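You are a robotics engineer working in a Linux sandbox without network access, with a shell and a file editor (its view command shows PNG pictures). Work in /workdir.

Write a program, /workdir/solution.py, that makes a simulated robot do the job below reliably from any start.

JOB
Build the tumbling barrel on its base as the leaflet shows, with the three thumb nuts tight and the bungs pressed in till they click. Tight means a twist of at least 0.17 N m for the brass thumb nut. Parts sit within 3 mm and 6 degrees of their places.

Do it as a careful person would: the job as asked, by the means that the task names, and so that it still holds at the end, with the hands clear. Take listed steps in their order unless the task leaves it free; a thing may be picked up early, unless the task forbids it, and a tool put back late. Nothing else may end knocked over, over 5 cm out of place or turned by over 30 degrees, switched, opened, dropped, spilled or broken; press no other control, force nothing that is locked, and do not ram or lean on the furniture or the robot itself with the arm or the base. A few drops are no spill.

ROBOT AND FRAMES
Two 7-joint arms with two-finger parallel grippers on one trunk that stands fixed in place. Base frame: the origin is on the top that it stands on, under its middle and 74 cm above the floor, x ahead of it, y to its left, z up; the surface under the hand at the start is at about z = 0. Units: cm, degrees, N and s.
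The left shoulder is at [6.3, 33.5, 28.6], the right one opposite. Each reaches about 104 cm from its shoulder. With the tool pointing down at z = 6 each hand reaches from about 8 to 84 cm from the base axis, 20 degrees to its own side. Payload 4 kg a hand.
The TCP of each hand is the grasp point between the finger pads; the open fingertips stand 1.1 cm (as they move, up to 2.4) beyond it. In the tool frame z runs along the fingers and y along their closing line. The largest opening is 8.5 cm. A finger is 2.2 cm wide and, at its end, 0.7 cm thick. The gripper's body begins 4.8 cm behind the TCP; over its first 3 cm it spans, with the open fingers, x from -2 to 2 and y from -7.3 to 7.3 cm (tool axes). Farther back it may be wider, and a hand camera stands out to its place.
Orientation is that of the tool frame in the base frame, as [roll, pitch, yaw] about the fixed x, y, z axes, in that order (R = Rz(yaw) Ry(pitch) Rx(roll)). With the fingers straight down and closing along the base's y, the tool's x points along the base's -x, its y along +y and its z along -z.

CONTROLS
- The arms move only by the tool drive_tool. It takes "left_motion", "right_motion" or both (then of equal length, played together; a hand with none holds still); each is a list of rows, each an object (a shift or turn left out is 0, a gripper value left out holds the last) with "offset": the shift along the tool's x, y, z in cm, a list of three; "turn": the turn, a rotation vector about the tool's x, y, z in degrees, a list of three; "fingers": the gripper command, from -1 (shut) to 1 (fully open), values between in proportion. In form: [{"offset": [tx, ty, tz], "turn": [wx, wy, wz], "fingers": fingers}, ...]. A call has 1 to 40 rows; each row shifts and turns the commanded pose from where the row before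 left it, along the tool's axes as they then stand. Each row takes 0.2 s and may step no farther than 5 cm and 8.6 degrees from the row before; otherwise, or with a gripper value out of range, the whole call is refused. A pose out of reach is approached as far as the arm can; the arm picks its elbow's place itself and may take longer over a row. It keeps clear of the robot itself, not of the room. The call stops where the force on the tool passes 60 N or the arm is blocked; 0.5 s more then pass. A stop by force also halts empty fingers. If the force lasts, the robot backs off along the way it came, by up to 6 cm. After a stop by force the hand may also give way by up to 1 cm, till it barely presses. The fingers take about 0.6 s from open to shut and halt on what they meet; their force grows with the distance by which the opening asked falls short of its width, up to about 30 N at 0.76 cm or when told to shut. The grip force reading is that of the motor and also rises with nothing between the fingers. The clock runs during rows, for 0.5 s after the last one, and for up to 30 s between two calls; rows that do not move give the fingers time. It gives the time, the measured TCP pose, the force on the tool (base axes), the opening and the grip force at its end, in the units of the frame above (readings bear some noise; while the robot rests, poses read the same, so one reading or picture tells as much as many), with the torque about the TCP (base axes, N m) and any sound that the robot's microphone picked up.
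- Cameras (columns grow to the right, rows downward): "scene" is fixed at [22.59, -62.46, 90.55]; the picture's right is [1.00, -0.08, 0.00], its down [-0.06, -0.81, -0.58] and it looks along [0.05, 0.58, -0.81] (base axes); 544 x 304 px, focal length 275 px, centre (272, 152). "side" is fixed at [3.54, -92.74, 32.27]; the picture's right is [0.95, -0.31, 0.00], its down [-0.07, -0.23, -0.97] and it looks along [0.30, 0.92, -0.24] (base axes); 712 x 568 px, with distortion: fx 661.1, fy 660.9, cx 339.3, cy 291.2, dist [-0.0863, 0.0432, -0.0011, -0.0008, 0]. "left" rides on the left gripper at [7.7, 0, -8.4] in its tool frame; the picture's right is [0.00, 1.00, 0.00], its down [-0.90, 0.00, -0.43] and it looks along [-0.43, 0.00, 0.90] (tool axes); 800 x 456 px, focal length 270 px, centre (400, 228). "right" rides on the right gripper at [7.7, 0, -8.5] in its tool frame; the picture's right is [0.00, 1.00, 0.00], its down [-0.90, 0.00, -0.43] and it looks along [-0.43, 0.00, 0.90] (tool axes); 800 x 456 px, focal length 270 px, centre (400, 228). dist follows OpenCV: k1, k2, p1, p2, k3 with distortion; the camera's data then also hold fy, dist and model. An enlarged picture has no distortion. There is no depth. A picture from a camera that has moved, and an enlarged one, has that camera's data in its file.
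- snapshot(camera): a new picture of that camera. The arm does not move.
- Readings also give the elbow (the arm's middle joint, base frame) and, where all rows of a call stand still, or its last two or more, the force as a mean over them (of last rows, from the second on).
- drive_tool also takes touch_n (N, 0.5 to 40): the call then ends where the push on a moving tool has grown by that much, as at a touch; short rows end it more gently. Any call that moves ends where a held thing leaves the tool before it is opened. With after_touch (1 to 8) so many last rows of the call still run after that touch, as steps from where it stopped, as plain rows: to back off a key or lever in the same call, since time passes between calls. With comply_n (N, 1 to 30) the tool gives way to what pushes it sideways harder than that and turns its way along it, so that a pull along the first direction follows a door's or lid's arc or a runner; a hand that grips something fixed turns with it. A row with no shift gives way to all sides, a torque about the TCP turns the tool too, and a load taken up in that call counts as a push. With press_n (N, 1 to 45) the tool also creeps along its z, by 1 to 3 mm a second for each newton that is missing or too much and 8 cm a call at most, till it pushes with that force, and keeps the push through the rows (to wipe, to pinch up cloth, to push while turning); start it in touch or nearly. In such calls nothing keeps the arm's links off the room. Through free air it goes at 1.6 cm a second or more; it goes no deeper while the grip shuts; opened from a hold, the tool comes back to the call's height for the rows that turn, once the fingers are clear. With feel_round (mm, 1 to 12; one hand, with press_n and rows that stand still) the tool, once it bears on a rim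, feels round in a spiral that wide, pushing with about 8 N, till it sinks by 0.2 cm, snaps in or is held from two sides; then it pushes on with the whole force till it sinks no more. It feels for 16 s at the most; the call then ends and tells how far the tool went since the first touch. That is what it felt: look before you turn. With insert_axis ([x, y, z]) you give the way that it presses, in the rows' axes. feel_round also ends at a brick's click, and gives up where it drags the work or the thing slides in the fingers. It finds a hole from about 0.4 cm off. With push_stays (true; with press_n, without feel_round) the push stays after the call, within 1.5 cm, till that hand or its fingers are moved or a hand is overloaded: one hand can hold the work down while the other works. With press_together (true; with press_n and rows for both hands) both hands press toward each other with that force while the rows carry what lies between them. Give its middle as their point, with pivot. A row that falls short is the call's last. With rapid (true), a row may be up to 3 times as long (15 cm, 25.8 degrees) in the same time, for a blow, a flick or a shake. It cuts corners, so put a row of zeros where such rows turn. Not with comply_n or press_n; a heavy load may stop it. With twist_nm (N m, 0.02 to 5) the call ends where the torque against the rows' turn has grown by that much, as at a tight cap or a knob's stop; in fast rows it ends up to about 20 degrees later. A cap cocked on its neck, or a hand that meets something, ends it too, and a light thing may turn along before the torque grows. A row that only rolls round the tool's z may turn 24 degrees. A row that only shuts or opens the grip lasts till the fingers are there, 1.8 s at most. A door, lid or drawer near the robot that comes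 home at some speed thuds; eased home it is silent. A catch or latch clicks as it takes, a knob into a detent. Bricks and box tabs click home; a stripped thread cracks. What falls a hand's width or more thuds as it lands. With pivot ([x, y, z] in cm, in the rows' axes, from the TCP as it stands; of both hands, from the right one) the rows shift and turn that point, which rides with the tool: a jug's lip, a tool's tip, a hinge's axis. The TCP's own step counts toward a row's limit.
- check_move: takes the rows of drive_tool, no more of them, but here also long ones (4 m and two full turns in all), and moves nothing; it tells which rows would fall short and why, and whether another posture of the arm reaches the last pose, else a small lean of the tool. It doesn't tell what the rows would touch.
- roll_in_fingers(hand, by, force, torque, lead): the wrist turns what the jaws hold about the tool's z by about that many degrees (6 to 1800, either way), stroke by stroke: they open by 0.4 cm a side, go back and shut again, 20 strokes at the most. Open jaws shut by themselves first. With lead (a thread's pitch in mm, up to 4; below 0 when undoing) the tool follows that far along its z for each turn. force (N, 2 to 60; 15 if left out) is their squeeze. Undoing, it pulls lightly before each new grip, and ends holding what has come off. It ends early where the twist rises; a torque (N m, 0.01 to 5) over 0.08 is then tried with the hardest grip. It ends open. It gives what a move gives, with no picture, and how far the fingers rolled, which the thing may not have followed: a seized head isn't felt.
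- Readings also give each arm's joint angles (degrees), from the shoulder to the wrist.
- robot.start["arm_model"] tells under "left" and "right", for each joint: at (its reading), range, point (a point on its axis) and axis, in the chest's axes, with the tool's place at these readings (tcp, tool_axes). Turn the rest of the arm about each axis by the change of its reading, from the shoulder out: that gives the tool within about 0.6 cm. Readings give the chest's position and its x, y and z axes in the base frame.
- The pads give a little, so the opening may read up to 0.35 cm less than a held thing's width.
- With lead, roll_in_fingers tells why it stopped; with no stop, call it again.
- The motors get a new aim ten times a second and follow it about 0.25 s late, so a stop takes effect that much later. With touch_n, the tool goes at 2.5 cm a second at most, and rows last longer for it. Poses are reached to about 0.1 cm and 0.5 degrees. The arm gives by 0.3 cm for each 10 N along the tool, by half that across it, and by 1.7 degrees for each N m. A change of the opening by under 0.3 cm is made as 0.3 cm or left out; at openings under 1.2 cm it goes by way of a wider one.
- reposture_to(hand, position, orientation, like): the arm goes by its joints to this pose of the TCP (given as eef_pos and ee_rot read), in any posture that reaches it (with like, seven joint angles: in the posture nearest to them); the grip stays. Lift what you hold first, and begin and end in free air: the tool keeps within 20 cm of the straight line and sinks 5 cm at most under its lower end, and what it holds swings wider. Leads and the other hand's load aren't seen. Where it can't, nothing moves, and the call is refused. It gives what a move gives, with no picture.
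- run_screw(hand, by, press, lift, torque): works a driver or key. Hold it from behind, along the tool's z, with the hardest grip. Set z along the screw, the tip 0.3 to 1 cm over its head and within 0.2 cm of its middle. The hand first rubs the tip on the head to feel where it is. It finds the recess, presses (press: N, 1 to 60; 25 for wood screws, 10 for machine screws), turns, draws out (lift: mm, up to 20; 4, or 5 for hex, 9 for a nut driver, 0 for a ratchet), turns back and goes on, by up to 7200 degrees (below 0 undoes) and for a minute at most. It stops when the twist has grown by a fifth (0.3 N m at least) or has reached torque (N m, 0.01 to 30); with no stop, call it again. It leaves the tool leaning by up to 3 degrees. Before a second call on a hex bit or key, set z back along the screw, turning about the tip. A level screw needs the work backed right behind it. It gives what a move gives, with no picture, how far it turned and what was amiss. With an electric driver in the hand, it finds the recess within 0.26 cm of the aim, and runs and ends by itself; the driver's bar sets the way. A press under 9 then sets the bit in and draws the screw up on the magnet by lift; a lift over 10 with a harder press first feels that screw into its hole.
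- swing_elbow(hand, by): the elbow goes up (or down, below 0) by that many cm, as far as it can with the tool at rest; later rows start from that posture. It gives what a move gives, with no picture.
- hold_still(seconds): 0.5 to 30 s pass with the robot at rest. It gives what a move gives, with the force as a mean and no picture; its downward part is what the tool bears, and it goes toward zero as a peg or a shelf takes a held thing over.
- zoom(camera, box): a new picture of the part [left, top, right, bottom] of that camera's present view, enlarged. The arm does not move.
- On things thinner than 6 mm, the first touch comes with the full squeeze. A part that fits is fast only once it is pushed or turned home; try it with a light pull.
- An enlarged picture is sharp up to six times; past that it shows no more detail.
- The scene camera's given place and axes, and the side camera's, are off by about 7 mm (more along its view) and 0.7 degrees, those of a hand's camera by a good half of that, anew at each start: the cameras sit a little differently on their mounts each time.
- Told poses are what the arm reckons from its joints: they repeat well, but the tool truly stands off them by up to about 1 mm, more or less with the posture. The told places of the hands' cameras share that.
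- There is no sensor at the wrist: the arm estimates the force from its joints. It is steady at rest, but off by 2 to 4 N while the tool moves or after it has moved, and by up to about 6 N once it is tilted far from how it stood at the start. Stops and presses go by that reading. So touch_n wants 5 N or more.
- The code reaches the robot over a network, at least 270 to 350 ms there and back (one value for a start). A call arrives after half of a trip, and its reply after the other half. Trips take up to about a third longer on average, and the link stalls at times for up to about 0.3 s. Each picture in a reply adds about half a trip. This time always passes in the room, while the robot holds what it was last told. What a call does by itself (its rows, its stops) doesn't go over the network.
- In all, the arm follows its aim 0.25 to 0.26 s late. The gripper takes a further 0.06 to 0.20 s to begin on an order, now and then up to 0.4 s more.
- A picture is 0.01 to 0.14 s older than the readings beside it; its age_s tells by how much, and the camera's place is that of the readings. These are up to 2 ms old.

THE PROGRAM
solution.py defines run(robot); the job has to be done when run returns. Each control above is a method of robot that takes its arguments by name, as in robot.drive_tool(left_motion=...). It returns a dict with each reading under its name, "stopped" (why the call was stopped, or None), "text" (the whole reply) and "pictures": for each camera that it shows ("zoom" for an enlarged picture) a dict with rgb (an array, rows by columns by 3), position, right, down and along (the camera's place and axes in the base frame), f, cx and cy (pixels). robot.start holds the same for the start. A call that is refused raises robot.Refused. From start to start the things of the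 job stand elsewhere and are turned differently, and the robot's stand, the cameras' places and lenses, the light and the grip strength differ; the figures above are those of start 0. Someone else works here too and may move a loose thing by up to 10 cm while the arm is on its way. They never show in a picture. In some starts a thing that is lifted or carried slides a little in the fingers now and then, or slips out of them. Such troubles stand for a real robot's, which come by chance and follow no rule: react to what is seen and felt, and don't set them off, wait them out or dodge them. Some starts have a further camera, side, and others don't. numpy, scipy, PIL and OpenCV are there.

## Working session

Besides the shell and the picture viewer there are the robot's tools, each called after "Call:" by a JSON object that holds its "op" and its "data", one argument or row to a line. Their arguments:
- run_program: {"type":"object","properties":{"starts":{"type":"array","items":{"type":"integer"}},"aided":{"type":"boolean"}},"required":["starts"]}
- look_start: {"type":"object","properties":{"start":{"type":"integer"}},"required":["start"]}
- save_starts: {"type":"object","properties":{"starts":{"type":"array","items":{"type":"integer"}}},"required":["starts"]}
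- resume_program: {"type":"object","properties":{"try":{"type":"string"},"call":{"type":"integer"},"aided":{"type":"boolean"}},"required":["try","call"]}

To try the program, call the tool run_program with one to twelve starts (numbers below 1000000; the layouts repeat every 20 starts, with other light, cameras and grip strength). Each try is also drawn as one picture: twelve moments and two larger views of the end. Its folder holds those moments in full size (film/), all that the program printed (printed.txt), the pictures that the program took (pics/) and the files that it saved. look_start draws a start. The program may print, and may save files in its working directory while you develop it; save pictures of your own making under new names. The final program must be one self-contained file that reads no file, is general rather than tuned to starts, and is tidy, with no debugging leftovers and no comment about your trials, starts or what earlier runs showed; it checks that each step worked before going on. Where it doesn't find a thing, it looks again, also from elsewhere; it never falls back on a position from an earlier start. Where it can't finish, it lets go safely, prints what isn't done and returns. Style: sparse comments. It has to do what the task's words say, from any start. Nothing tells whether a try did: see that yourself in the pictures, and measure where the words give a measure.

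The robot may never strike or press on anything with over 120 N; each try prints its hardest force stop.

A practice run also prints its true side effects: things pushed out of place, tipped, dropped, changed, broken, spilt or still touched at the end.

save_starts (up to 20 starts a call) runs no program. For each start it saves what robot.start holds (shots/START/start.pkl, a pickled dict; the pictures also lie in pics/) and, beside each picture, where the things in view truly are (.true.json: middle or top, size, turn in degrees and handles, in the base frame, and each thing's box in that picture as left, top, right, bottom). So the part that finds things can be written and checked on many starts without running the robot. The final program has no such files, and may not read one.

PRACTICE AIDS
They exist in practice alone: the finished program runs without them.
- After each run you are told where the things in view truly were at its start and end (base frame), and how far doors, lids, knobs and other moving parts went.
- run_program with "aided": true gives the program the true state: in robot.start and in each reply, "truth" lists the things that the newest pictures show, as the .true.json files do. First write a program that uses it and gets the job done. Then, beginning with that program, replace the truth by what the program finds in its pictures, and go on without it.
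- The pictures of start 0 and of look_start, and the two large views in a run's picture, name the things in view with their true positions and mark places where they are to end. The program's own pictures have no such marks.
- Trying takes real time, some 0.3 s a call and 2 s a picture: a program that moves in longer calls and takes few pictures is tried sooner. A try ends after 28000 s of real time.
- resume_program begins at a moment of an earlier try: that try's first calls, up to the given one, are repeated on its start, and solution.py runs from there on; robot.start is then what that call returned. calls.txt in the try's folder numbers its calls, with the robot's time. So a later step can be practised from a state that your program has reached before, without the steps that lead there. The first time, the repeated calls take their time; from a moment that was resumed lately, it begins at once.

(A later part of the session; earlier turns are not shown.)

```bash
cd /workdir; cat dev/src/d_view.py
```

```text
# ---------------------------------------------------------------- pictures

WAYS, COARSE = 12, 6


class View:
    def __init__(self, arm, picture):
        self.arm, self.rgb = arm, np.asarray(picture['rgb'], np.float32)
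        self.size = np.array(self.rgb.shape[1::-1])
        self.f, self.centre = picture['f'], np.array([picture['cx'], picture['cy']]) - 0.5
        self.told = shift(*picture['position'])
        self.told[:3, :3] = Rotation.from_matrix(np.array([picture['right'], picture['down'], picture['along']]).T).as_matrix()
        self.tool = self.told @ inverse(MOUNT)
        self.fingers = fingers(self.tool, arm.opening)
        self.tone, self.depths = np.log(self.rgb + 25), None

    @property
    def camera(self):
        return self.told @ self.arm.error

    def project(self, points, camera=None):
        seen = apply(inverse(self.camera if camera is None else camera), points)
        return self.centre + self.f * seen[..., :2] / np.maximum(seen[..., 2:], 1e-3)

    @property
    def eye(self):
        return self.camera[:3, 3]

    def rays(self, pixels):
        rays = np.insert((pixels - self.centre) / self.f, 2, 1, -1) @ self.camera[:3, :3].T
        return rays / norm(rays)[..., None]

    def cast(self, pixel, z):
        """Where the ray through a pixel is at the height z."""
        ray = self.rays(pixel)
        return self.eye + ray * (z - self.eye[2]) / min(ray[2], -1e-3)

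    def inside(self, pixels):
        return np.all((pixels > 4) & (pixels < self.size - 5), -1)

    def shows(self, points, things=()):
        shown = self.inside(self.project(points))
        for thing in [*self.fingers, *things]:
            shown[shown] = ~thing.hides(self.eye, points[shown])
        return shown

    def sound(self, things):
        """Notes on a coarse grid how far one can see before known things are in the way."""
        pixels = np.indices(self.size // COARSE + 1).T * COARSE
        ends = self.eye + 100 * self.rays(pixels.reshape(-1, 2))
        depths = 100 * np.min([thing.cuts(self.eye, ends) for thing in [*self.fingers, *things]], 0)
        self.depths = cv2.erode(depths.reshape(pixels.shape[:2]), np.ones((2, 2)), anchor=(0, 0))

    def pixel_of(self, points):
        return np.clip(self.project(points) + 0.5, 0, self.size - 1).astype(int).T[::-1]

    def bare(self, points):
        """Which points are in the picture and in front of the known things."""
        return self.inside(self.project(points)) & (norm(points - self.eye) + 0.1 < self.depths[tuple(self.pixel_of(points) // COARSE)].T)

    def outline(self, thing, others=()):
        """The visible samples of a thing's edges and their directions, in its own frame."""
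        edges, eye = thing.kind.edges, apply(inverse(thing.T), self.eye)
        one, other = (np.sum(edges[:, i:i + 3] * (eye - edges[:, :3]), 1) > 0 for i in (6, 9))
        edges = edges[(one != other) | (one & (edges[:, 12] > 0))]
        edges = edges[self.shows(apply(thing.T, edges[:, :3]), {thing, *others})]
        return edges[:, :3], edges[:, 3:6]

    def across(self, points, directions):
        """The pixels of edge samples and the unit normals of the edges there."""
        pixels = self.project(points)
        along = self.project(points + 0.01 * directions) - pixels
        return pixels, along[..., ::-1] * [1, -1] / (norm(along)[..., None] + 1e-9)

    @cached_property
    def hues(self):
        return -np.diff(np.log(cv2.GaussianBlur(self.rgb, (0, 0), 0.8) + 10))

    def hues_at(self, points):
        return self.hues[tuple(self.pixel_of(points))]

    def tinted(self, kind, points):
        hues = self.hues_at(points) - self.arm.wood
        return np.all((hues > kind.hues[0]) & (hues < kind.hues[1]), -1)

    def patches(self, kind):
        """The middle pixel and the area of each patch that has the kind's colour."""
        mask = cv2.inRange(self.hues - self.arm.wood, *kind.hues)
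        mask = cv2.morphologyEx(mask, cv2.MORPH_CLOSE, np.ones((3, 3), np.uint8))
        _, _, stats, middles = cv2.connectedComponentsWithStats(mask)
        return [(middle, area) for middle, area in zip(middles[1:], stats[1:, 4]) if area > 20]

    @cached_property
    def contours(self):
        """Edge pixels, and the direction across them in steps of 180 / WAYS degrees."""
        soft = cv2.GaussianBlur(self.tone, (0, 0), 1.0)
        gx, gy = cv2.Sobel(soft, -1, 1, 0) * 125, cv2.Sobel(soft, -1, 0, 1) * 125
        floor = max(9, 2.2 * np.median(np.hypot(gx, gy).max(2)))
        on = cv2.Canny(gx.astype(np.int16), gy.astype(np.int16), floor, 2 * floor, L2gradient=True) > 0
        return on, np.angle(np.sum((gx + 1j * gy) ** 2, 2)) * WAYS / (2 * np.pi)

    @cached_property
    def gaps(self):
        on, way = self.contours
        return np.array([cv2.distanceTransform(np.uint8(~on | (abs((way - i + WAYS / 2) % WAYS - WAYS / 2) > 1.1)), cv2.DIST_L2, 3)
                         for i in range(WAYS)])

    @cached_property
    def strokes(self):
        """The rays through both ends of each straight edge."""
        found = [cv2.HoughLinesP(np.uint8(gaps == 0), 1, np.radians(0.5), 20, minLineLength=30, maxLineGap=5) for gaps in self.gaps]
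        return self.rays(np.concatenate([lines.reshape(-1, 2, 2) for lines in found if lines is not None]))

    def gap(self, pixels, normals):
        """How far the pixels are from an edge that runs their way."""
        way = np.round(np.arctan2(normals[..., 1], normals[..., 0]) * WAYS / np.pi).astype(int) % WAYS
        column, row = (np.clip(pixels[..., i] + 0.5, 0, self.size[i] - 1).astype(int) for i in (0, 1))
        return self.gaps[way, row, column]

    def nearest_edge(self, pixels, normals, slack):
        """The signed distance to the edge near each pixel, and how clear it is (0 to 1)."""
        steps = np.arange(-12, 12.1, 0.5)
        grid = (pixels[:, None, None] + normals[:, None, None] * steps[:, None, None]
                + normals[:, None, None, ::-1] * [1, -1] * np.arange(-2, 3)[:, None]).astype(np.float32)
        tones = cv2.remap(self.tone, grid.reshape(len(pixels), -1, 2), None, cv2.INTER_LINEAR, borderMode=cv2.BORDER_REPLICATE)
        slope = 2 * norm(gaussian_filter1d(tones.reshape(*grid.shape[:3], 3).mean(2), 2, 1, order=1))
        before, here, after = slope[:, :-2], slope[:, 1:-1], slope[:, 2:]
        clear = np.where((here > before) & (here >= after), here ** 2 / (here ** 2 + 0.025 ** 2), 0)
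        best = np.arange(len(pixels)), np.argmax(clear * here ** 0.3 * np.exp(-(steps[1:-1] / slack[:, None]) ** 2 / 8), 1)
        bend = np.minimum(before[best] - 2 * here[best] + after[best], -1e-6)
        return steps[1:-1][best[1]] + np.clip(0.25 * (before[best] - after[best]) / bend, -1, 1), clear[best]


def moves(points, pivot):
    """How the points shift with each cm and degree that the frame pivot moves: 6 x n x 3."""
    axes = pivot[:3, :3].T[:, None]
    return np.r_[axes + 0 * points, np.radians(np.cross(axes, points - pivot[:3, 3]))]


def moved(T, pivot, by):
    return pivot @ shift(*by[:3]) @ turn(by[3:]) @ inverse(pivot) @ T


def roam(thing, views, spread, others, pivot):
    """A random search, ever narrower, for the move that lays a thing's edges on those in the views."""
    random, tracks = np.random.default_rng(0), []
    for view in views:
        points, directions = view.outline(thing, others)
        points = apply(thing.T, points)
        pixels, normals = view.across(points, directions @ thing.T[:3, :3].T)
        flow = (view.project(points + 0.01 * moves(points, pivot) * spread[:, None, None]) - pixels) * 100
        tracks.append((view, pixels, normals, flow))
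    reach = np.median(np.concatenate([norm(norm(flow).T) for *_, flow in tracks] + [[1]]))
    trials = random.uniform(-1, 1, (2500, 6))
    for width in np.geomspace(0.25, min(0.06, 0.7 / reach), 7):
        score = sum(np.sum(1 / (1 + (view.gap(pixels + np.tensordot(trials, flow, 1), normals) / (1.2 + 0.4 * width * reach)) ** 2), 1)
                    for view, pixels, normals, flow in tracks) * (1 - 0.02 * np.sum(trials ** 2, 1))
        best = trials[np.argsort(-score)[:40]]
        trials = np.repeat(best, 15, 0) + random.normal(0, 1, (600, 6)) * random.uniform(0.2, 1, (600, 1)) * width
        trials = np.r_[best, trials + 0.6 * (random.permutation(trials) - random.permutation(trials)) * (random.random((600, 1)) < 0.4)]
        trials = np.clip(trials, -1.2, 1.2)
    return best[0] * spread


def fit(thing, views, spread, others=(), pivot=None):
    """The pose, within spread (cm and degrees in the frame pivot), at which a thing's edges meet those
    in the views, and the share of them that do."""
    pivot, spread = placed(thing.at(), thing.T) if pivot is None else pivot, np.array(spread, float)
    others = [other for other in others if other is not thing]
    by, share = roam(thing, views, spread, others, pivot), 0.0
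    for turn_ in range(6):
        T = moved(thing.T, pivot, by)
        if turn_ % 3 == 0:
            outlines = [(view, *view.outline(Thing(thing.kind, T), others)) for view in views]
        rows = []
        for view, points, directions in outlines:
            if len(points):
                points = apply(T, points)
                pixels, normals = view.across(points, directions @ T[:3, :3].T)
                slack = np.hypot(0.7, 0.025 * view.f / norm(points - view.eye))
                miss, clear = view.nearest_edge(pixels, normals, slack)
                slopes = np.sum((view.project(points + 0.01 * moves(points, pivot)) - pixels) * normals, 2).T * 100
                rows.append(np.c_[slopes * spread / slack[:, None], miss / slack, clear])
        if sum(map(len, rows)) < 15:
            return thing.T, 0.0
        slopes, miss, clear = np.split(np.concatenate(rows), [6, 7], 1)
        weight = clear / (1 + (miss / 1.5) ** 2) ** 2
        by = by + spread * np.linalg.solve(slopes.T @ (weight * slopes) + 4 * np.eye(6), (slopes.T @ (weight * miss))[:, 0] - 4 * by / spread)
        share = weight.mean()
    return moved(thing.T, pivot, by), share


def best_fit(kind, guesses, views, others, pivot=None):
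    """The best fit from guesses (pose, spread, handicap) and its share of edges met."""
    fits = []
    for T, spread, handicap in guesses:
        T, share = fit(Thing(kind, T), views, spread, others, pivot)
        sunk = max(0, -0.25 - apply(T, kind.corners)[:, 2].min())
        fits.append((T, share, share - handicap - 3 * sunk))
    return max(fits, key=lambda found: found[2], default=(None, 0.0))[:2]


def sweep(tops, views, yaws):
    """Lays edges that all lie at one height everywhere on the table; the pose that meets most edges in the views."""
    pitch, pad, corner, cells = 0.5, 70, np.array([5, -100]), (140, 320)
    grid = np.dstack([*(corner[:, None, None] + pitch * np.indices(cells)), np.full(cells, tops[:, 2].mean())])
    met, seen = np.zeros((WAYS, *cells), np.float32), np.full(cells, 0.3)
    for view in views:
        shown = view.shows(grid.reshape(-1, 3)).reshape(cells)
        slack = 0.7 * view.f / norm(grid[shown] - view.eye)
        seen += shown
        for way in range(WAYS):
            met[way, shown] += np.exp(-(view.gap(*view.across(grid[shown], unit(way * 180 / WAYS))) / slack) ** 2)
    met = np.pad((met - 0.7 * met.mean(0)) / seen, ((0, 0), (pad, pad), (pad, pad))).astype(np.float32)
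    found = []
    for yaw in yaws:
        spots = np.round(apply(rz(yaw), tops[:, :3])[:, :2] / pitch).astype(int) + pad
        ways = np.round((heading(tops[:, 3:6].T) + yaw) * WAYS / 180).astype(int) % WAYS
        score = sum(met[way, i:i + cells[0], j:j + cells[1]] for way, (i, j) in zip(ways, spots)) / len(tops)
        found.append((score.max(), yaw, *grid.reshape(-1, 3)[score.argmax(), :2]))
    score, yaw, x, y = max(found)
    return shift(x, y) @ rz(yaw), score


def crossing(kind, views, near):
    """Where the rays through the kind's patches meet that pass closest to a point; None without two of them."""
    rows = []
    for view in views:
        offs = [np.eye(3) - np.outer(ray, ray) for ray in (view.rays(pixel) for pixel, _ in view.patches(kind))]
        off = min(offs, key=lambda off: norm(off @ (near - view.eye)), default=None)
        if offs and norm(off @ (near - view.eye)) < kind.radius + 2:
            rows.append(np.c_[off, off @ view.eye])
    if len(rows) > 1:
        return np.linalg.lstsq(*np.hsplit(np.concatenate(rows), [3]), rcond=None)[0][:, 0]


def edges_met(view, points, directions, slack):
    """How well the view bears out each edge sample in space, and whether the sample is bare."""
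    bare = view.bare(points)
    return bare * np.exp(-(view.gap(*view.across(points, directions)) * norm(points - view.eye) / view.f / slack) ** 2), bare


def stray_lines(views, length):
    """The ends of straight edges in space that the views agree on and that belong to no known thing."""
    lines = []
    for one, other in combinations(views, 2):
        planes = np.cross(*other.strokes.transpose(1, 0, 2))
        ends = one.eye + (planes @ (other.eye - one.eye) / (one.strokes @ planes.T + 1e-12))[..., None] * one.strokes[:, :, None]
        ends = ends.transpose(0, 2, 1, 3)
        sights = ends.mean(2) - other.eye
        between = np.sum(np.cross(other.strokes[:, 0], sights) * np.cross(sights, other.strokes[:, 1]), 2) > 0
        spans, heights = norm(ends[:, :, 1] - ends[:, :, 0]), ends[..., 2]
        lines.append(ends[between & (spans > 2.5) & (spans < 1.1 * length) & (heights.min(2) > 0.15) & (heights.max(2) < 17)])
    lines = np.concatenate(lines)
    points, spans = np.linspace(lines[:, 0], lines[:, 1], 9), lines[:, 1] - lines[:, 0]
    met, shown = np.sum([edges_met(view, points, spans + 0 * points, 0.15) for view in views], (0, 2))
    found = []
    for i in np.argsort((15 - met) / np.maximum(shown, 27) * norm(spans) ** 0.5)[:600]:
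        if all(norm(points[4, i] - line.mean(0)) > 0.5 for line in found):
            found.append(lines[i])
    return found[:40]


def stray_points(kind, views, near):
    """Points in space that have the kind's colour wherever they are bare."""
    points = near * [1, 1, 0] + np.random.default_rng(0).uniform((-25, -25, 0), (25, 25, 13), (400000, 3))
    votes = sum(view.bare(points) * np.where(view.tinted(kind, points), 1, -9) for view in views)
    return points[votes > 1]


def likeness(kind, poses, views, slack):
    """For many poses of a kind's middle, how well the views bear out its edges and its colour."""
    edges, met, shown = kind.edges[::len(kind.edges) // 70 | 1].copy(), 0, 0
    edges[:, 2] -= kind.height / 2
    for view in views:
        eyes = np.einsum('mji,mj->mi', poses[:, :3, :3], view.eye - poses[:, :3, 3])
        one, other = (eyes @ edges[:, i:i + 3].T > np.sum(edges[:, i:i + 3] * edges[:, :3], 1) for i in (6, 9))
        pose, sample = np.nonzero((one != other) | (one & (edges[:, 12] > 0)))
        arms, directions = (np.einsum('kij,kj->ki', poses[pose, :3, :3], edges[sample, i:i + 3]) for i in (0, 3))
        here, bare = edges_met(view, poses[pose, :3, 3] + arms, directions, slack)
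        tinted = view.tinted(kind, poses[pose, :3, 3] + 0.7 * arms)
        met += np.bincount(pose, here * (0.4 + 0.6 * tinted) + 0.4 * bare * tinted, len(poses))
        shown += np.bincount(pose, bare, len(poses))
    return met / (shown + 30)


def hone(kind, poses, views, slacks):
    """A random search from many poses of a kind's middle: the best likeness and the pose of the part there."""
    random = np.random.default_rng(0)
    for slack in slacks:
        score = likeness(kind, poses, views, slack)
        best = poses[np.argsort(-score)[:10]]
        poses = np.r_[best, np.repeat(best, 15, 0) @ many(*random.normal(0, slack, (2, 150, 3)) * [[[0.5, 0.5, 0.8]], [[5, 5, 15]]])]
    return score.max(), best[0] @ shift(z=-kind.height / 2)


def scatter(kind, points, views):
    """Searches for a part that lies anyhow at some of the points."""
    random = np.random.default_rng(0)
    for _ in range(8 if len(points) else 0):
        poses = many(random.choice(points, 1200), Rotation.from_quat(random.normal(size=(1200, 4))).as_rotvec(degrees=True))
        yield hone(kind, poses, views, np.geomspace(1.3, 0.2, 10))


def pick_out(kind, views, near):
    """Searches for a long part by its colour or along stray lines."""
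    if kind is VANE:
        yield from scatter(kind, stray_points(kind, views, near), views)
    random = np.random.default_rng(0)
    for a, b in stray_lines(views, kind.height):
        play = abs(kind.height - norm(b - a)) / 2
        poses = placed((a + b) / 2, along(b - a)) @ many(np.zeros((300, 3)), random.uniform(0, 360, (300, 1)) * UP)
        poses = poses @ many(np.c_[-random.choice(kind.solids[0].outline, 300), random.uniform(-play, play, 300)], np.zeros((300, 3)))
        yield hone(kind, poses, views, (0.5, 0.35, 0.2))


def calibrate(arm, views, base, others):
    """Finds how the camera truly sits on the hand, and the base, from views of the base and of the open fingers.
    Returns whether the views agree."""
    marks, seen = np.array([[*corner, 1.5] for corner in polygon(6, 6)]), []
    for view in views:
        T, _ = max((fit(Thing(BASE, raised(base.T, z)), [view], (1.8, 1.8, 0.7, 0.6, 0.6, 5), others, base.T) for z in (0, -1.1, 1.1)),
                   key=lambda found: found[1])
        T, share = fit(Thing(BASE, T), [view], (0.1, 0.1, 0.3, 1, 1, 0.5), others, T)
        if share > 0.52:
            seen.append((view, view.project(apply(T, marks))))
    if len(seen) < 4:
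        return False
    first, tips = arm.first_view, [(0, y, tip(WIDE)) for y in (-4.26, 4.26)]
    first.fingers = []
    T, share = fit(Thing(PADS, first.tool), [first], (1.2, 1.2, 1.7, 0.1, 0.1, 1), pivot=first.tool)
    pads, weight = first.project(apply(T, tips)), 2 * (share > 0.65)

    def poses(x):
        return shift(*x[:3]) @ turn(x[3:6]), base.T @ shift(*x[6:8]) @ rz(x[8])

    def misses(x):
        error, T = poses(x)
        return np.r_[x / 4, weight * (first.project(apply(first.tool, tips), first.told @ error) - pads).ravel(),
                     np.ravel([view.project(apply(T, marks), view.told @ error) - pixels for view, pixels in seen])]

    found = least_squares(misses, np.zeros(9), loss='soft_l1')
    arm.error, base.T = poses(found.x)
    return np.abs(found.fun[9:]).mean() < 1.2
```

```bash
cd /workdir; sed -n 1,480p dev/src/e_job.py
```

```text
# ---------------------------------------------------------------- the job

CARRY = 17.8
PITCHES = (0, 10, -10, 15, -15, 20, -20, 25, -25, 30, -30)
STILL = (0.35, 0.35, 0.03, 0.3, 0.3, 1.5)
SNUG = (0.5, 0.5, 0.4, 3, 3, 6)
NUDGES = [(0, 0), (0, 0), (0.12, 0), (-0.12, 0), (0, 0.12), (0, -0.12), (0.25, 0), (-0.25, 0)]


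def circle(point, radius):
    return np.array([point + radius * unit(angle) for angle in range(0, 360, 30)])


class Job:
    def __init__(self, robot):
        self.arms = [Arm(robot, 'right'), Arm(robot, 'left')]
        self.arm, self.able = self.arms[0], []
        self.fixed = [Thing(COLUMN, raised(shift(*point), 0)) for point in (UP, *(arm.shoulder for arm in self.arms))]
        self.built, self.loose, self.failed, self.offset = [], [], [], np.zeros(2)

    @property
    def things(self):
        return self.fixed + self.built + self.loose

    def missing(self, kind):
        return sum(len(places) for other, places in STEPS if other is kind) - sum(thing.kind is kind for thing in self.things)

    def filled(self, kind, place):
        return any(part.kind is kind and apart(part.T, self.base.T @ place) < 1 for part in self.built)

    # ------------------------------------------------------------ moving

    def clearance(self, points, skip=None):
        return min(thing.distance(points) for thing in self.things if thing is not skip)

    def cost(self, arm, T, opening, part=None, lift=0.0, least=0.05, limit=np.inf):
        """How awkward and how tight it is to bring the hand down to T from lift above it; infinite over the limit."""
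        points = apply(T, hand_points(opening))
        if points[:, 2].min() < 0.03:
            return np.inf
        strain = max(arm.strain(T), arm.strain(shift(z=lift) @ T))
        if strain >= limit or part and part.distance(points) < 0.03:
            return np.inf
        clear = self.clearance(points, part)
        tried = sum(np.linalg.norm((T - other) * [3, 3, 3, 1]) < 1 for other in self.failed)
        return strain + 2 * max(0, 1.2 - clear) + 3 * tried if clear > least else np.inf

    def route(self, T, opening=0.0):
        """The lowest clear way to above T, or None."""
        arm = self.arm
        points, cramped = hand_points(max(arm.opening, opening)), arm.strain(arm.aim) == np.inf
        load = apply(arm.load.T, arm.load.kind.edges[::3, :3]) if arm.load else points[:0]
        spare = {thing: thing.distance(apply(raised(arm.aim, 30), np.r_[points, load])) - 0.1 for thing in self.things}
        for room, height, bulge in product((1.8, 0.7, 0.1), np.arange(min(arm.aim[2, 3], T[2, 3], 46), 48, 2), (0, -7, 7, -14)):
            way = arm.way(T, height, bulge)
            easy = [arm.strain(P) < np.inf for P in way[1:]]
            if all(easy) or cramped and easy[-1] and easy == sorted(easy):
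                path = np.array([np.r_[apply(P, points), apply(P, load) - 1.2 * UP] for P in way])
                path = np.linspace(path[:-1], path[1:], 3).reshape(-1, 3)
                if path[:, 2].min() > room and all(thing.distance(path) > min(room, spare[thing]) for thing in self.things):
                    return way
        return None

    def move(self, T, opening=None):
        """Takes the hand to T; with a load, it stays above T at the height of the way."""
        way = self.route(T, opening or 0.0)
        if not way:
            raise Setback('there is no clear way')
        self.arm.go(*way, way[-1] if self.arm.load else T, opening=opening)

    def rise(self):
        """Straight up and out of the work; there the arm may untwist."""
        arm = self.arm
        if arm.aim[2, 3] < 20:
            arm.drive([shift(z=2) @ arm.aim], step=1)
            arm.drive([raised(arm.aim, 22)])
        if arm.twisted() and not arm.load:
            arm.drive([raised(arm.aim, max(arm.aim[2, 3], 27))])
            arm.reposture()

    def park(self):
        self.move(self.arm.home)
        if self.arm.twisted():
            self.arm.reposture()

    def use(self, arm):
        if arm is not self.arm:
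            self.park()
            self.arm = arm

    # ------------------------------------------------------------ finding things

    def survey(self, reach):
        for self.arm in self.arms:
            self.arm.go(raised(self.arm.aim, max(self.arm.aim[2, 3], 32)))
        self.park()
        views = []
        for arm in self.arms:
            self.use(arm)
            for azimuth in np.array([-35, 0, 40]) * np.sign(arm.shoulder[1]):
                self.move(shift(*(arm.shoulder + reach * unit(azimuth) + 13 * UP)) @ down(azimuth / 2, 8), 0.0)
                self.rise()
                views.append(arm.picture())
            (base, met), (rack, also) = sweep(BASE_TOPS, views, range(0, 120, 4)), sweep(RACK_TOPS, views, range(0, 360, 3))
            if met > 0.4 and also > 0.2:
                break
        else:
            raise Setback('the base and the rack are not to be seen')
        self.base = Thing(BASE, max((base @ rz(angle) for angle in BASE.turns), key=lambda T: T[:, 1] @ rack[:, 1]))
        self.built = [self.base]
        self.furnish(rack)
        self.able = [arm for arm in self.arms if apart(self.base.T, shift(*arm.shoulder)) < 74 and self.calibrate(arm)]
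        self.furnish(self.measure_rack())
        guesses = [(shift(y=y) @ self.leaflet.T, (2, 3, 0.05, 0.2, 0.5, 5), 0) for y in (-4, 0, 4)]
        self.leaflet.T, _ = best_fit(LEAFLET, guesses, views, [], placed(self.leaflet.T[:3, 3], self.station))
        for view in views:
            if view.arm in self.able:
                self.notice(view)

    def furnish(self, rack):
        self.rack, self.station = Thing(RACK, rack), rack @ shift(y=-18)
        self.leaflet = Thing(LEAFLET, self.station @ shift(15.5, 1) @ rx(90))
        self.fixed[3:] = [self.rack, self.leaflet, Thing(STRIP, self.station), Thing(WALL, self.station),
                          *(Thing(NEXT_BENCH, self.station @ shift(y=y)) for y in (80, -100))]
        self.loose = [Thing(kind, rack @ T) for kind, T in STOCK]

    def calibrate(self, arm):
        self.use(arm)
        radial, views = self.base.T[:3, 3] - arm.shoulder, []
        azimuth, radius = heading(radial), norm(radial[:2])
        above = shift(*(self.base.T[:3, 3] + 22 * UP + (np.clip(radius, 33, 60) - radius) * unit(azimuth)))
        rim = np.r_[circle(self.base.at(0), 10.5), circle(self.base.at(0), 12)]
        for wrist, aside in ((90, 6), (0, -9), (0, 9), (-90, -6), (-45, 0), (45, 0)):
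            with suppress(Setback):
                self.move(above @ down(azimuth + wrist) @ shift(y=aside), WIDE)
                views.append(arm.picture(rim))
            if len(views) >= 4 and calibrate(arm, views, self.base, self.fixed + self.loose):
                arm.wood = np.median(np.concatenate([view.hues_at(rim[view.shows(rim, self.things)]) for view in views]), 0)
                return True
        return False

    def measure_rack(self):
        views, stocked = [], Thing(STOCKED, self.rack.T)
        for view in islice(self.look_round(apply(self.rack.T, [0, 7, 11]), stocked.corners(), 14), 5):
            views.append(view)
            if len(views) > 1:
                T, share = fit(stocked, views, (2, 2, 0.05, 0.1, 0.1, 4), pivot=stocked.T @ shift(y=7))
                if share > 0.45:
                    return T
        raise Setback('the rack is not to be made out')

    def look_round(self, point, frame, distance):
        """Views of a point from ever new sides, the easiest first; frame is what they are to show."""
        stands, sides = [], []
        for arm, yaw, pitch, more in product(self.able, range(0, 360, 30), (0, -20, 20, -40, 40), (0, 7, 14)):
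            T = shift(*point) @ down(yaw, pitch) @ shift(z=-distance - more)
            stands.append((arm.strain(T) + abs(pitch) / 12 + more / 4 + 5 * (arm is not self.arm), arm, T))
        for cost, arm, T in sorted(stands, key=lambda stand: stand[0]):
            eye = (T @ MOUNT)[:3, 3]
            side = (eye - point) / norm(eye - point)
            if (cost < np.inf and all(side @ other < 0.9 for other in sides) and self.cost(arm, T, WIDE, least=2) < np.inf
                    and not any(thing.hides(eye, np.array([point]))[0] for thing in self.things if thing.distance([point]) > 0)):
                with suppress(Setback):
                    self.use(arm)
                    self.move(T, WIDE)
                    sides.append(side)
                    yield arm.picture(frame)

    def sightings(self, kind, view):
        """Where patches of a kind's colour and size lie on the bench or on the barrel."""
        others, points = [thing for thing in self.things if thing in self.built or thing.kind not in (PLATE, NUT, BUNG)], []
        for pixel, area in view.patches(kind):
            point = view.cast(pixel, 11.8 + kind.height / 2)
            if len(self.built) < 14 or norm((point - self.base.at())[:2]) > 9.7:
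                point = view.cast(pixel, 0.2 + kind.height / 2)
            seen, on_bench = apply(inverse(view.camera), point), apply(inverse(self.station), point)[:2]
            area *= seen[2] ** 3 / norm(seen) / view.f ** 2 / (np.pi * kind.radius ** 2)
            if (0.3 < area < 1.8 and np.all((on_bench > BENCH[0]) & (on_bench < BENCH[1]))
                    and view.shows(point[None], [thing for thing in others if thing.kind not in (RACK, BASE)])[0]):
                points.append(point)
        return points

    def notice(self, view, known=None):
        """Brings the list of the coloured parts up to date."""
        for kind in (PLATE, NUT, BUNG):
            points = self.sightings(kind, view)
            for part in [part for part in self.loose if part.kind is kind and part is not known]:
                others = [thing for thing in self.things if thing.kind is not kind]
                if all(norm(point - part.at()) > kind.radius for point in points) and view.shows(part.corners()[::9], others).all():
                    self.loose.remove(part)
            for point in points:
                if all(norm(part.at() - point) > 1.6 * kind.radius for part in self.things if part.kind is kind):
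                    self.loose.append(Thing(kind, shift(*(point - (0.2 + kind.height / 2) * UP))))

    def plausible(self, part, views):
        """Whether a part at this pose is clear of the bench and the known things, and shows its colour."""
        middle = part.kind.height / 2 * UP
        core = apply(part.T, np.concatenate([middle + (part.kind.corners - middle) * [0.9, 0.9, z] for z in (0.15, 0.5)]))
        tinted = np.concatenate([view.tinted(part.kind, core[view.shows(core, self.things)]) for view in views])
        return (tinted.sum() > (0.15 if part.kind is NUT else 0.4) * len(tinted) + 3 and part.corners()[:, 2].min() > -0.5
                and not any(thing.holds(core).mean() > 0.2 for thing in self.things))

    def likeliest(self, kind, found, views):
        """The best poses that a search finds in the views."""
        for view in views:
            view.sound(self.things)
        poses = (T for _, T in sorted(found, key=lambda find: -find[0]))
        return list(islice((T for T in poses if self.plausible(Thing(kind, T), views)), 6))

    def search(self, kind, point):
        """Looks round a point for parts that aren't accounted for, and gives those it finds."""
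        known, views = list(self.loose), []
        for view in islice(self.look_round(point, np.r_[circle(point * [1, 1, 0], 17), [point]], 20), 4):
            views.append(view)
            self.notice(view)
            if not kind.long and any(part.kind is kind and part not in known for part in self.loose):
                break
        if kind.long and len(views) > 1:
            homes = [self.rack.T @ T for other, T in STOCK if other is kind]
            homes += [self.base.T @ T for other, places in STEPS if other is kind for T in places]
            guesses = [(T, SNUG, 0) for T in self.likeliest(kind, pick_out(kind, views, point), views)]
            guesses += [(T, STILL, 0) for T in homes if self.plausible(Thing(kind, T), views)]
            T, share = best_fit(kind, guesses, views, self.things)
            if share > 0.4:
                self.loose.append(Thing(kind, T))
        for part in [part for part in self.loose if part.kind is kind and part not in known]:
            if part in self.loose and self.examine(part):
                yield part

    def comb(self, kind, point):
        """Searches ever farther from a point while parts of a kind are missing."""
        cells = [apply(self.station, [x, y, 4]) for x, y in product((-24, 0, 24), (-48, -24, 0, 22, 40))]
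        for cell in [point, *sorted(cells, key=lambda cell: norm(cell - point))]:
            if self.missing(kind) > 0:
                yield from self.search(kind, cell)

    def examine(self, part):
        """Finds how a loose part lies from close views; False if it isn't there."""
        kind, views = part.kind, []
        self.loose.remove(part)
        around = np.r_[part.corners(), circle(part.at(), kind.radius + 2)]
        top = np.r_[part.at()[:2], around[:, 2].max() - 1]
        for view in islice(self.look_round(top, around, 8 + max(kind.radius, kind.height / 2)), 4):
            views.append(view)
            for guesses in self.guesses(part, views) if len(views) > 1 else ():
                T, share = best_fit(kind, guesses, views, self.things)
                if share > 0.6 - 0.03 * len(views) and self.plausible(Thing(kind, T), views):
                    part.T, part.doubted = T, False
                    part.square_up()
                    self.loose.append(part)
                    self.notice(self.arm.picture(), part)
                    return True
        return False

    def guesses(self, part, views):
        """Lists of poses that a part may have, the likelier list first."""
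        kind, half, same = part.kind, shift(z=-part.kind.height / 2), [(part.T, SNUG, 0.02)]
        if kind.long:
            yield same + [(T, (1.2, 1.2, 0.5, 6, 6, 15), 0.05) for T in (part.T, shift(z=-part.corners()[:, 2].min()) @ part.T)]
            return
        point = crossing(kind, views, part.at())
        if point is None:
            return
        if kind is PLATE:
            yield same + [(shift(*point[:2]) @ rz(yaw), (1.5, 1.5, 0.05, 0.3, 0.3, 12), 0) for yaw in range(0, 120, 20)]
            poses = self.likeliest(kind, scatter(kind, [point], views), views)
            yield [(T @ rz(yaw), (0.7, 0.7, 0.7, 5, 5, 22), 0) for T, yaw in product(poses, (0, 40, 80))]
            return
        yield same + [(shift(*point) @ rx(flip) @ half, (0.45, 0.45, 0.5, tilt, tilt, 0.1), tilt / 400)
                      for flip, tilt in product((0, 180), (0.2, 22))]
        yield [(shift(*point) @ turn(tilt * unit(side)) @ half, (0.35, 0.35, 0.35, 14, 14, 0.1), 0)
               for tilt, side in product((20, 40, 62, 90, 112, 158), range(0, 360, 30))]

    def parts(self, kind, goal):
        """Loose parts of a kind, each known to be there: one that fell, then the listed ones, then any on the bench."""
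        dropped, self.arm.dropped = self.arm.dropped, None
        if dropped:
            yield from (part for part in self.comb(dropped.kind, np.r_[dropped.at()[:2], 4]) if part.kind is kind)

        def urgency(part):
            plan = self.plan(part, goal)
            return not part.doubted, not plan, plan and round(lean(plan[1]))

        for part in sorted((part for part in self.loose if part.kind is kind), key=urgency):
            if part in self.loose:
                if kind.long and not part.doubted or self.examine(part):
                    yield part
                else:
                    yield from self.comb(kind, part.at())
        yield from self.comb(kind, self.base.at())

    # ------------------------------------------------------------ taking parts

    def easiest_turn(self, arm, kind, G, goal, part=None):
        """The cost and the angle of the turn about the goal that best suits a hand at the pose G on the part."""
        best, seat = (np.inf, 0), apply(goal, [1.4 * UP])
        for angle in kind.turns:
            T = goal @ rz(angle) @ G
            extra = (kind is NUT) * abs(arm.polar(T)[3] - 80) / 20
            extra += 1.5 * any(other.hides((T @ MOUNT)[:3, 3], seat)[0] for other in self.built[1:] if kind is not PLATE)
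            best = min(best, (extra + self.cost(arm, T, kind.width + 0.6, part, CARRY - goal[2, 3], limit=best[0] - extra), angle))
        return best

    def plan(self, part, goal):
        """The easiest way to take an upright part to the goal: arm, its pose on the part, width and opening, or None."""
        kind, best, plan = part.kind, np.inf if lean(part.T) < 8 else 0, None
        for pitch, arm, yaw in product((0,) if kind in (NUT, BUNG) else PITCHES, self.able, kind.yaws):
            cost, G = abs(pitch) / 5 + 3.5 * (arm is not self.arm), kind.grasp(yaw, pitch)
            if cost < best:
                pick, angle = min((self.cost(arm, part.T @ rz(a) @ G, kind.width + 1.5, part, CARRY), a) for a in kind.turns)
                if cost + pick < best and (total := cost + pick + self.easiest_turn(arm, kind, G, goal, part)[0]) < best:
                    best, plan = total, (arm, rz(angle) @ G, kind.width, kind.width + 1.5)
        return plan

    def take(self, part, arm, G, width, opening, lift=2.5):
        """Grips a part with the hand at the pose G on it, and lifts it a little."""
        self.use(arm)
        self.failed.append(part.T @ G)
        part.doubted, tips = True, (part.T @ G @ shift(z=TIP))[2, 3]
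        self.move(shift(z=part.corners()[:, 2].max() + 2.5 - tips) @ part.T @ G, opening)
        free = True
        for left in range(3, -1, -1):
            view = arm.picture(part.corners())
            guesses = [(part.T, STILL, 0), (part.T, (0.3, 0.3, 0.03, 5, 5, 1.5), 0.2)]
            T, share = best_fit(part.kind, guesses, [view], [thing for thing in self.things if thing is not part], shift(*part.T[:3, 3]))
            if share < 0.33:
                raise Setback('it has moved')
            part.T = T
            miss = inverse(view.tool) @ T @ G
            if norm(miss[:3, 3]) < (0.12 if free and left else 0.3):
                break
            if not (free and left):
                raise Setback('the fingers met something')
            free = arm.step(T @ G, view, touch_n=10)
        arm.grip(0.0)
        if not (BUNG.width if part.kind is BUNG else width) - 0.3 < arm.opening < width + 0.3:
            arm.grip(opening)
            raise Setback('the grip failed')
        self.loose.remove(part)
        arm.holds = [shift(x=miss[0, 3], z=miss[2, 3]) @ inverse(part.kind.righted(G, width))]
        arm.load = Thing(part.kind, arm.holds[0])
        arm.go(shift(z=lift) @ arm.aim, step=0.8)
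        self.failed.pop()

    def fetch(self, kind, place):
        """Takes a part so that it can go to its place, or brings one a step nearer to that."""
        goal, stuck = self.base.T @ place, None
        for part in self.parts(kind, goal):
            if part.is_at(goal) and kind not in (NUT, BUNG):
                self.loose.remove(part)
                return self.built.append(part)
            if plan := self.plan(part, goal):
                if kind in (NUT, BUNG) and apart(part.T, goal) < 0.4:
                    self.take(part, *plan, lift=0)
                    return self.fasten(place) and self.check(kind, place)
                return self.take(part, *plan)
            if self.restage(part, goal):
                return None
            stuck = stuck or part
        if not stuck:
            raise Trouble(f'no {kind.name} is to be found')
        if not any(self.restage(part) for part in self.blockers(stuck, goal)):
            raise Trouble(f'no {kind.name} is within reach')

    def blockers(self, stuck, goal):
        """The fewest loose neighbours that have to go before a part can be pinched."""
        loose, spots = self.loose, self.spots(stuck, goal)
        near = sorted((part for part in loose if part is not stuck), key=lambda part: norm(part.at(0.2) - stuck.at()) - part.kind.radius)
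        for count in (1, 2, 3, 5):
            self.loose = near[count:] + [stuck]
            plan, self.loose = self.regrip(stuck, spots), loose
            if plan:
                points = apply(stuck.T @ plan[1], hand_points(plan[3]))
                return sorted(near[:count], key=lambda part: part.distance(points))
        return []

    def spots(self, part, goal=None):
        """Free places on the bench, the handiest first, from which the part could go to the goal, or else out of the way."""
        kind, found, spots = part.kind, [], []
        for x, y in product(range(-28, 30, 4), range(-50, 40, 4)):
            T = self.station @ shift(x, y)
            area = np.concatenate([circle(T[:3, 3], r) for r in np.linspace(0, kind.radius + 1.5 + kind.height / 5, 4)])
            strain = min(arm.strain(T @ kind.grasp(heading(T[:3, 3] - arm.shoulder), 0)) + 3 * (arm is not self.arm) for arm in self.able)
            if strain < np.inf and T[0, 3] > 14 and self.clearance(area, part) > 2 and (goal is not None or apart(T, part.T) > 18):
                found.append((strain + apart(T, part.T) / 15, T))
        for _, T in sorted(found, key=lambda spot: spot[0]):
            if len(spots) < 7 and all(apart(T, other) > 7 for other in spots) and (goal is None or self.plan(Thing(kind, T), goal)):
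                spots.append(T)
        return spots

    def landings(self, arm, part, G, width, rest, spots, limit=np.inf):
        """The cost and the pose of each way, the easiest first, to put a part down in the attitude rest."""
        goals = [(rank / 5 + arm.strain(spot @ rz(yaw) @ rest @ G), spot @ rz(yaw) @ rest)
                 for (rank, spot), yaw in product(enumerate(spots), range(0, 360, 30))]
        for cost, goal in sorted(goals, key=lambda goal: goal[0]):
            T = shift(z=0.4) @ goal
            if (cost < limit and self.cost(arm, T @ G, min(width + 0.8, WIDE), None if arm.load else Thing(part.kind, T), 10) < cost + 3
                    and self.clearance(apply(goal, part.kind.corners), part) > 1):
                yield cost, goal

    def pinches(self, part):
        """Ways to pinch a part as it lies and to turn it about the fingers' closing line, the plainest first: cost, the
        hand's pose at the part's axis, the width, how far the fingers right the part, its attitude when it is put down."""
        kind, up, found = part.kind, part.T[2, :3], []
        for (yaw, width), spin, angle in product(kind.holds.items(), kind.turns, range(0, 360, 15)):
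            R = rz(spin + yaw) @ ry(angle)
            slant, axis = 90 - np.degrees(np.arccos(np.clip(R[:3, 1] @ up, -1, 1))), np.cross(up, R[:3, 1])
            across = shift(x=(width < 1) * (kind.radius - 0.9) * np.clip(2 * up[0], -1, 1))
            for give in (0, 0.6 * slant, slant) if width < 1 and 12 < abs(slant) < 62 else (0,):
                F = across @ turn(give * axis / max(norm(axis), 1e-9)) @ R
                pitch = 180 - lean(part.T @ F)
                if pitch < 62 and abs(slant - give) < 30:
                    cost = (pitch / 29) ** 2 + abs(slant - give) / 6 + abs(give) / 15 + 1.5 * (width > 3.5)
                    found += [(cost + more, F, width, abs(give), rest) for more, rest in kind.rests(R)]
        return sorted(found, key=lambda pinch: pinch[0])

    def regrip(self, part, spots):
        """The easiest way to take a part to one of the spots: arm, its pose on the part, width and opening, or None."""
        kind, best, plan = part.kind, np.inf, None
        for (cost, F, width, give, rest), arm, station in product(self.pinches(part), self.able, kind.stations):
            cost += 3 * (arm is not self.arm)
            if cost >= best:
                continue
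            F = part.T @ shift(z=station) @ F
            for depth in (1.2, 0.8, 0.55, 0.33, 0.18, 0.0)[:6 if kind is VANE or kind is STAVE and part.T[2, 1] > 0 else 4]:
                T = shift(z=abs(F[2, 2]) + 0.8 * abs(F[2, 0]) - depth) @ F @ shift(z=1 - tip(width))
                opening = min(round(width + 1.1 + max(depth, 0.8) * give / 22, 1), WIDE)
                pick = cost + 1.2 - depth + self.cost(arm, T, opening, part, 12, limit=best - cost)
                if pick < best:
                    G = inverse(part.T) @ T
                    for more, _ in islice(self.landings(arm, part, kind.righted(G, width), width, rest, spots, best - pick), 1):
                        best, plan = pick + more, (arm, G, width, opening)
                    break
        return plan

    def restage(self, part, goal=None):
        """Puts a part where it can be taken anew: upright if that can be done in one go, else on its side."""
        spots = self.spots(part, goal)
        if plan := self.regrip(part, spots):
            self.take(part, *plan)
            self.put_down(spots)
        return plan

    def put_down(self, spots):
        arm, G = self.arm, inverse(self.arm.holds[0])
        for _, rest in sorted(arm.load.kind.rests(G), key=lambda rest: rest[0]):
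            for _, goal in islice(self.landings(arm, arm.load, G, arm.opening, rest, spots), 12):
                if self.route(shift(z=2) @ goal @ G):
                    self.failed.append(shift(z=0.4) @ goal @ G)
                    self.move(shift(z=2) @ goal @ G)
                    self.failed.pop()
                    for height in (0.8, -0.5):
                        view = arm.picture(arm.held().corners())
                        self.fit_load(view, (1.2, 0.06, 1.2, 0.3, 12, 0.3))
                        free = arm.step(shift(z=height) @ goal @ inverse(arm.load.T), view, touch_n=6)
                    if free:
                        arm.drive([shift(z=-3) @ arm.aim], step=0.3, touch_n=6)
                    self.loose.append(self.let_go())
                    return self.rise()
        raise Setback('there is no room to put it down')

    def let_go(self):
        arm = self.arm
        part, arm.load = arm.held(), None
        arm.grip(min(arm.opening + 0.7, WIDE))
        part.doubted = True
        return part

    # ------------------------------------------------------------ mounting parts

    def fit_load(self, view, *spreads):
        """Finds how the part lies in the fingers: as before, or slid down, or swung too."""
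        arm, size = self.arm, self.arm.load.kind.height / 10
        pivot = placed(apply(view.tool, UP), rz(heading(view.tool[:3, 1]) - 90))
        guesses = [(view.tool @ T, (0.1 * size, 0.06, 0.1 * size, 0.3, 0.7, 0.3), 0) for T in arm.holds]
        corners, last = arm.held(view).corners(), view.tool @ arm.holds[-1]
        if not arm.load.kind.long or view.shows(corners[corners[:, 2] < corners[:, 2].min() + 1], self.things).any():
            guesses += [(shift(z=-1.2 * size ** 0.5) @ last, (0.1 * size, 0.06, 1.3 * size ** 0.5, 0.3, 0.7, 0.3), 0.05),
```

```bash
cd /workdir; sed -n 481,1100p dev/src/e_job.py
```

```text
                        (shift(z=-0.4) @ last, (0.25 * size, 0.06, 1.3 * size ** 0.5, 0.3, 6 / size ** 0.5, 0.3), 0.2)]
        T, share = best_fit(arm.load.kind, guesses + [(last, spread, 0.12) for spread in spreads], [view], self.things, pivot)
        if share > 0.4:
            arm.load.T = inverse(view.tool) @ T
            if all(np.linalg.norm((arm.load.T - other) * [5, 5, 5, 1]) > 0.3 for other in arm.holds):
                arm.holds[1:] = [arm.load.T]

    def follow_base(self, view, others=(), reach=0):
        """Keeps track of the base, which stands loose, by itself or by the plate on it."""
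        anchor = next((part for part in self.built if part.kind is PLATE), self.base)
        others, self.base.doubted = [*(thing for thing in self.things if thing is not anchor), *others], False
        if len(view.outline(anchor, others)[0]) < 50:
            return
        guesses = [(anchor.T, (0.25, 0.25, 0.02, 0.05, 0.05, 0.5), 0)]
        guesses += [(shift(x, y) @ anchor.T, (1.5, 1.5, 0.02, 0.05, 0.05, 8 + reach), 0.12)
                    for x, y in product(range(-reach, reach + 1, 3), repeat=2)]
        T, share = best_fit(anchor.kind, guesses, [view], others)
        if share > 0.45:
            change = raised(shift(*T[:3, 3]) @ rz(heading(T[:, 0])), anchor.T[2, 3]) @ inverse(anchor.T)
            for part in self.built:
                part.T = change @ part.T
        self.base.doubted = 0 < share < 0.35

    def watch(self, place):
        """Looks at the held part and its place. Returns the view and the pose that the part is to reach."""
        arm, kind = self.arm, self.arm.load.kind
        view = arm.picture(np.r_[arm.held().corners(), circle((self.base.T @ place)[:3, 3], 5)])
        self.fit_load(view)
        if kind is not PLATE:
            self.follow_base(view, [arm.held(view)])
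        goal = self.base.T @ place
        rod, others = Thing(ROD, raised(goal, 0)), [arm.held(view), *self.built[1:]]
        if kind in (TUBE, NUT) and view.shows(circle(rod.at(1), 0.3), others).all():
            T, share = fit(rod, [view], (0.25, 0.25, 0.01, 0.01, 0.01, 0.1), others)
            if share > 0.5:
                self.offset = T[:2, 3] - rod.T[:2, 3]
        return view, shift(*self.offset) @ goal

    def insert(self, place):
        arm, kind = self.arm, self.arm.load.kind
        cost, angle = self.easiest_turn(arm, kind, inverse(arm.holds[0]), self.base.T @ place)
        if cost == np.inf or abs(arm.opening - kind.width) > 0.3 or kind in (NUT, BUNG) and lean(arm.load.T) < 170:
            return self.put_down(self.spots(arm.held(), self.base.T @ place))
        place, self.offset = place @ rz(angle), np.zeros(2)
        goal = self.base.T @ place
        self.failed.append(goal @ inverse(arm.holds[0]))
        aside = shift(*(0.8 * (kind in (VANE, STAVE)) * unit(heading(goal[:3, 3] - self.base.T[:3, 3]))))
        self.move(aside @ shift(z=kind.entry + 3) @ goal @ inverse(arm.load.T))
        view, goal = self.watch(place)
        if self.base.doubted and kind is not PLATE:
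            arm.go(raised(arm.aim, max(arm.aim[2, 3], 30)))
            self.follow_base(arm.picture(), [arm.held()], 12)
            raise Setback('the base has moved')
        if arm.held(view).T[2, 3] > goal[2, 3] + kind.entry + 6:
            arm.step(aside @ shift(z=kind.entry + 3) @ goal @ inverse(arm.load.T), view, touch_n=10)
            view, goal = self.watch(place)
        for nudge in NUDGES:
            for _ in range(3):
                free = arm.step(shift(z=kind.entry + 0.6) @ goal @ inverse(arm.load.T), view, touch_n=10)
                view, goal = self.watch(place)
                if free and abs(arm.held(view).T[2, 3] - goal[2, 3] - kind.entry - 0.6) < 0.4:
                    break
            T = shift(*(arm.T[:3, :2] @ nudge)[:2], -0.6) @ goal @ inverse(arm.load.T)
            if arm.step(T, view, touch_n=6 if kind in (NUT, BUNG) else 10):
                arm.drive([shift(z=-3) @ arm.aim], step=0.3, touch_n=8)
            if self.fasten(place) if kind in (NUT, BUNG) else self.settle(place):
                return self.check(kind, place)
            view, goal = self.watch(place)
        raise Setback('it does not go in')

    def settle(self, place):
        """Lets go of a part that bears on its seat; one that sticks on the way there is worked home first."""
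        arm, kind = self.arm, self.arm.load.kind
        for radius in (0.1, 0.2, 0.2, None):
            view, goal = self.watch(place)
            short = arm.held(view).T[2, 3] - goal[2, 3]
            if short < (0.55 if kind is not PLATE else 0.25 if radius != 0.1 else -1):
                return self.let_go()
            if short > kind.entry - 0.3 or not radius:
                return None
            arm.wiggle(radius)

    def fasten(self, place):
        """Presses in the bung or screws on the nut that bears on its place."""
        arm, goal = self.arm, self.base.T @ place
        if arm.load.kind is BUNG:
            arm.feel_in(25)
            return ('snap' in arm.reply.get('heard', '') or arm.held().T[2, 3] < goal[2, 3] + 0.15) and self.let_go()
        arm.feel_in(8)
        start, arm.load = shift(*arm.held().T[:3, 3]) @ down(heading(arm.aim[:, 0])), None
        for angle in (300, 900, 900, 900, 900):
            if arm.roll(angle) and arm.roll(60):
                return True
            arm.go(*arm.way(raised(start, min(arm.T[2, 3], goal[2, 3] + NUT.grasp(0, 0)[2, 3] + 0.45)), 0))
        arm.dropped = Thing(NUT, goal)
        raise Setback('it does not get tight')

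    def check(self, kind, place):
        """Looks at a part that was let go at its place."""
        arm, part = self.arm, Thing(kind, self.base.T @ place)
        arm.drive([shift(z=2) @ arm.aim], step=1)
        arm.drive([shift(z=kind.height - kind.level) @ arm.aim], step=3)
        view = arm.picture(np.r_[part.corners(), circle(part.at(0), 5)])
        if kind is not PLATE:
            self.follow_base(view, [part])
        goal = part.T = self.base.T @ place
        tilt = kind.height / 8
        part.T, share = fit(part, [view], (0.2, 0.2, 0.05, tilt, tilt, 1), self.things, goal)
        self.rise()
        self.loose.append(part)
        if not (share > 0.5 and part.is_at(goal) or self.examine(part) and part.is_at(goal)):
            self.arm.dropped = None if part in self.loose else part
            raise Setback('it does not sit in its place')
        self.loose.remove(part)
        self.built.append(part)
        if kind is PLATE:
            self.base.T = raised(part.T @ inverse(place), 0)

    def mount(self, kind, place):
        self.failed, tries = [], 0
        for _ in range(24):
            try:
                tries = tries + 1 if self.arm.load else 0
                if not self.arm.load:
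                    self.fetch(kind, place)
                elif tries > 3 or self.arm.load.kind is not kind:
                    self.put_down(self.spots(self.arm.held()))
                else:
                    self.insert(place)
            except Setback as setback:
                print(f'{kind.name}: {setback}')
                with suppress(Setback):
                    self.rise()
            if self.filled(kind, place):
                return
        raise Trouble(f'a {kind.name} could not be mounted')

    def build(self):
        for reach in (40, 50, 34):
            try:
                self.survey(reach)
                break
            except Setback as setback:
                print(setback)
                self.built, self.able = [], []
        else:
            raise Trouble('the work is not to be found')
        for kind, places in STEPS:
            for place in places:
                self.mount(kind, place)

    def withdraw(self):
        if self.arm.load:
            with suppress(Setback):
                self.put_down(self.spots(self.arm.held()))
        if self.arm.load:
            with suppress(Setback):
                self.arm.drive([raised(self.arm.aim, 0)], step=0.5, touch_n=6)
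                self.let_go()
        with suppress(Setback):
            self.rise()
            self.park()


def run(robot):
    job = Job(robot)
    try:
        job.build()
        print('The barrel is built.')
    except (Trouble, robot.Refused) as trouble:
        undone = [kind.name for kind, places in STEPS for place in places if not job.filled(kind, place)]
        print(f'Stopped: {trouble}. Not mounted: {", ".join(undone)}.')
    job.withdraw()
```

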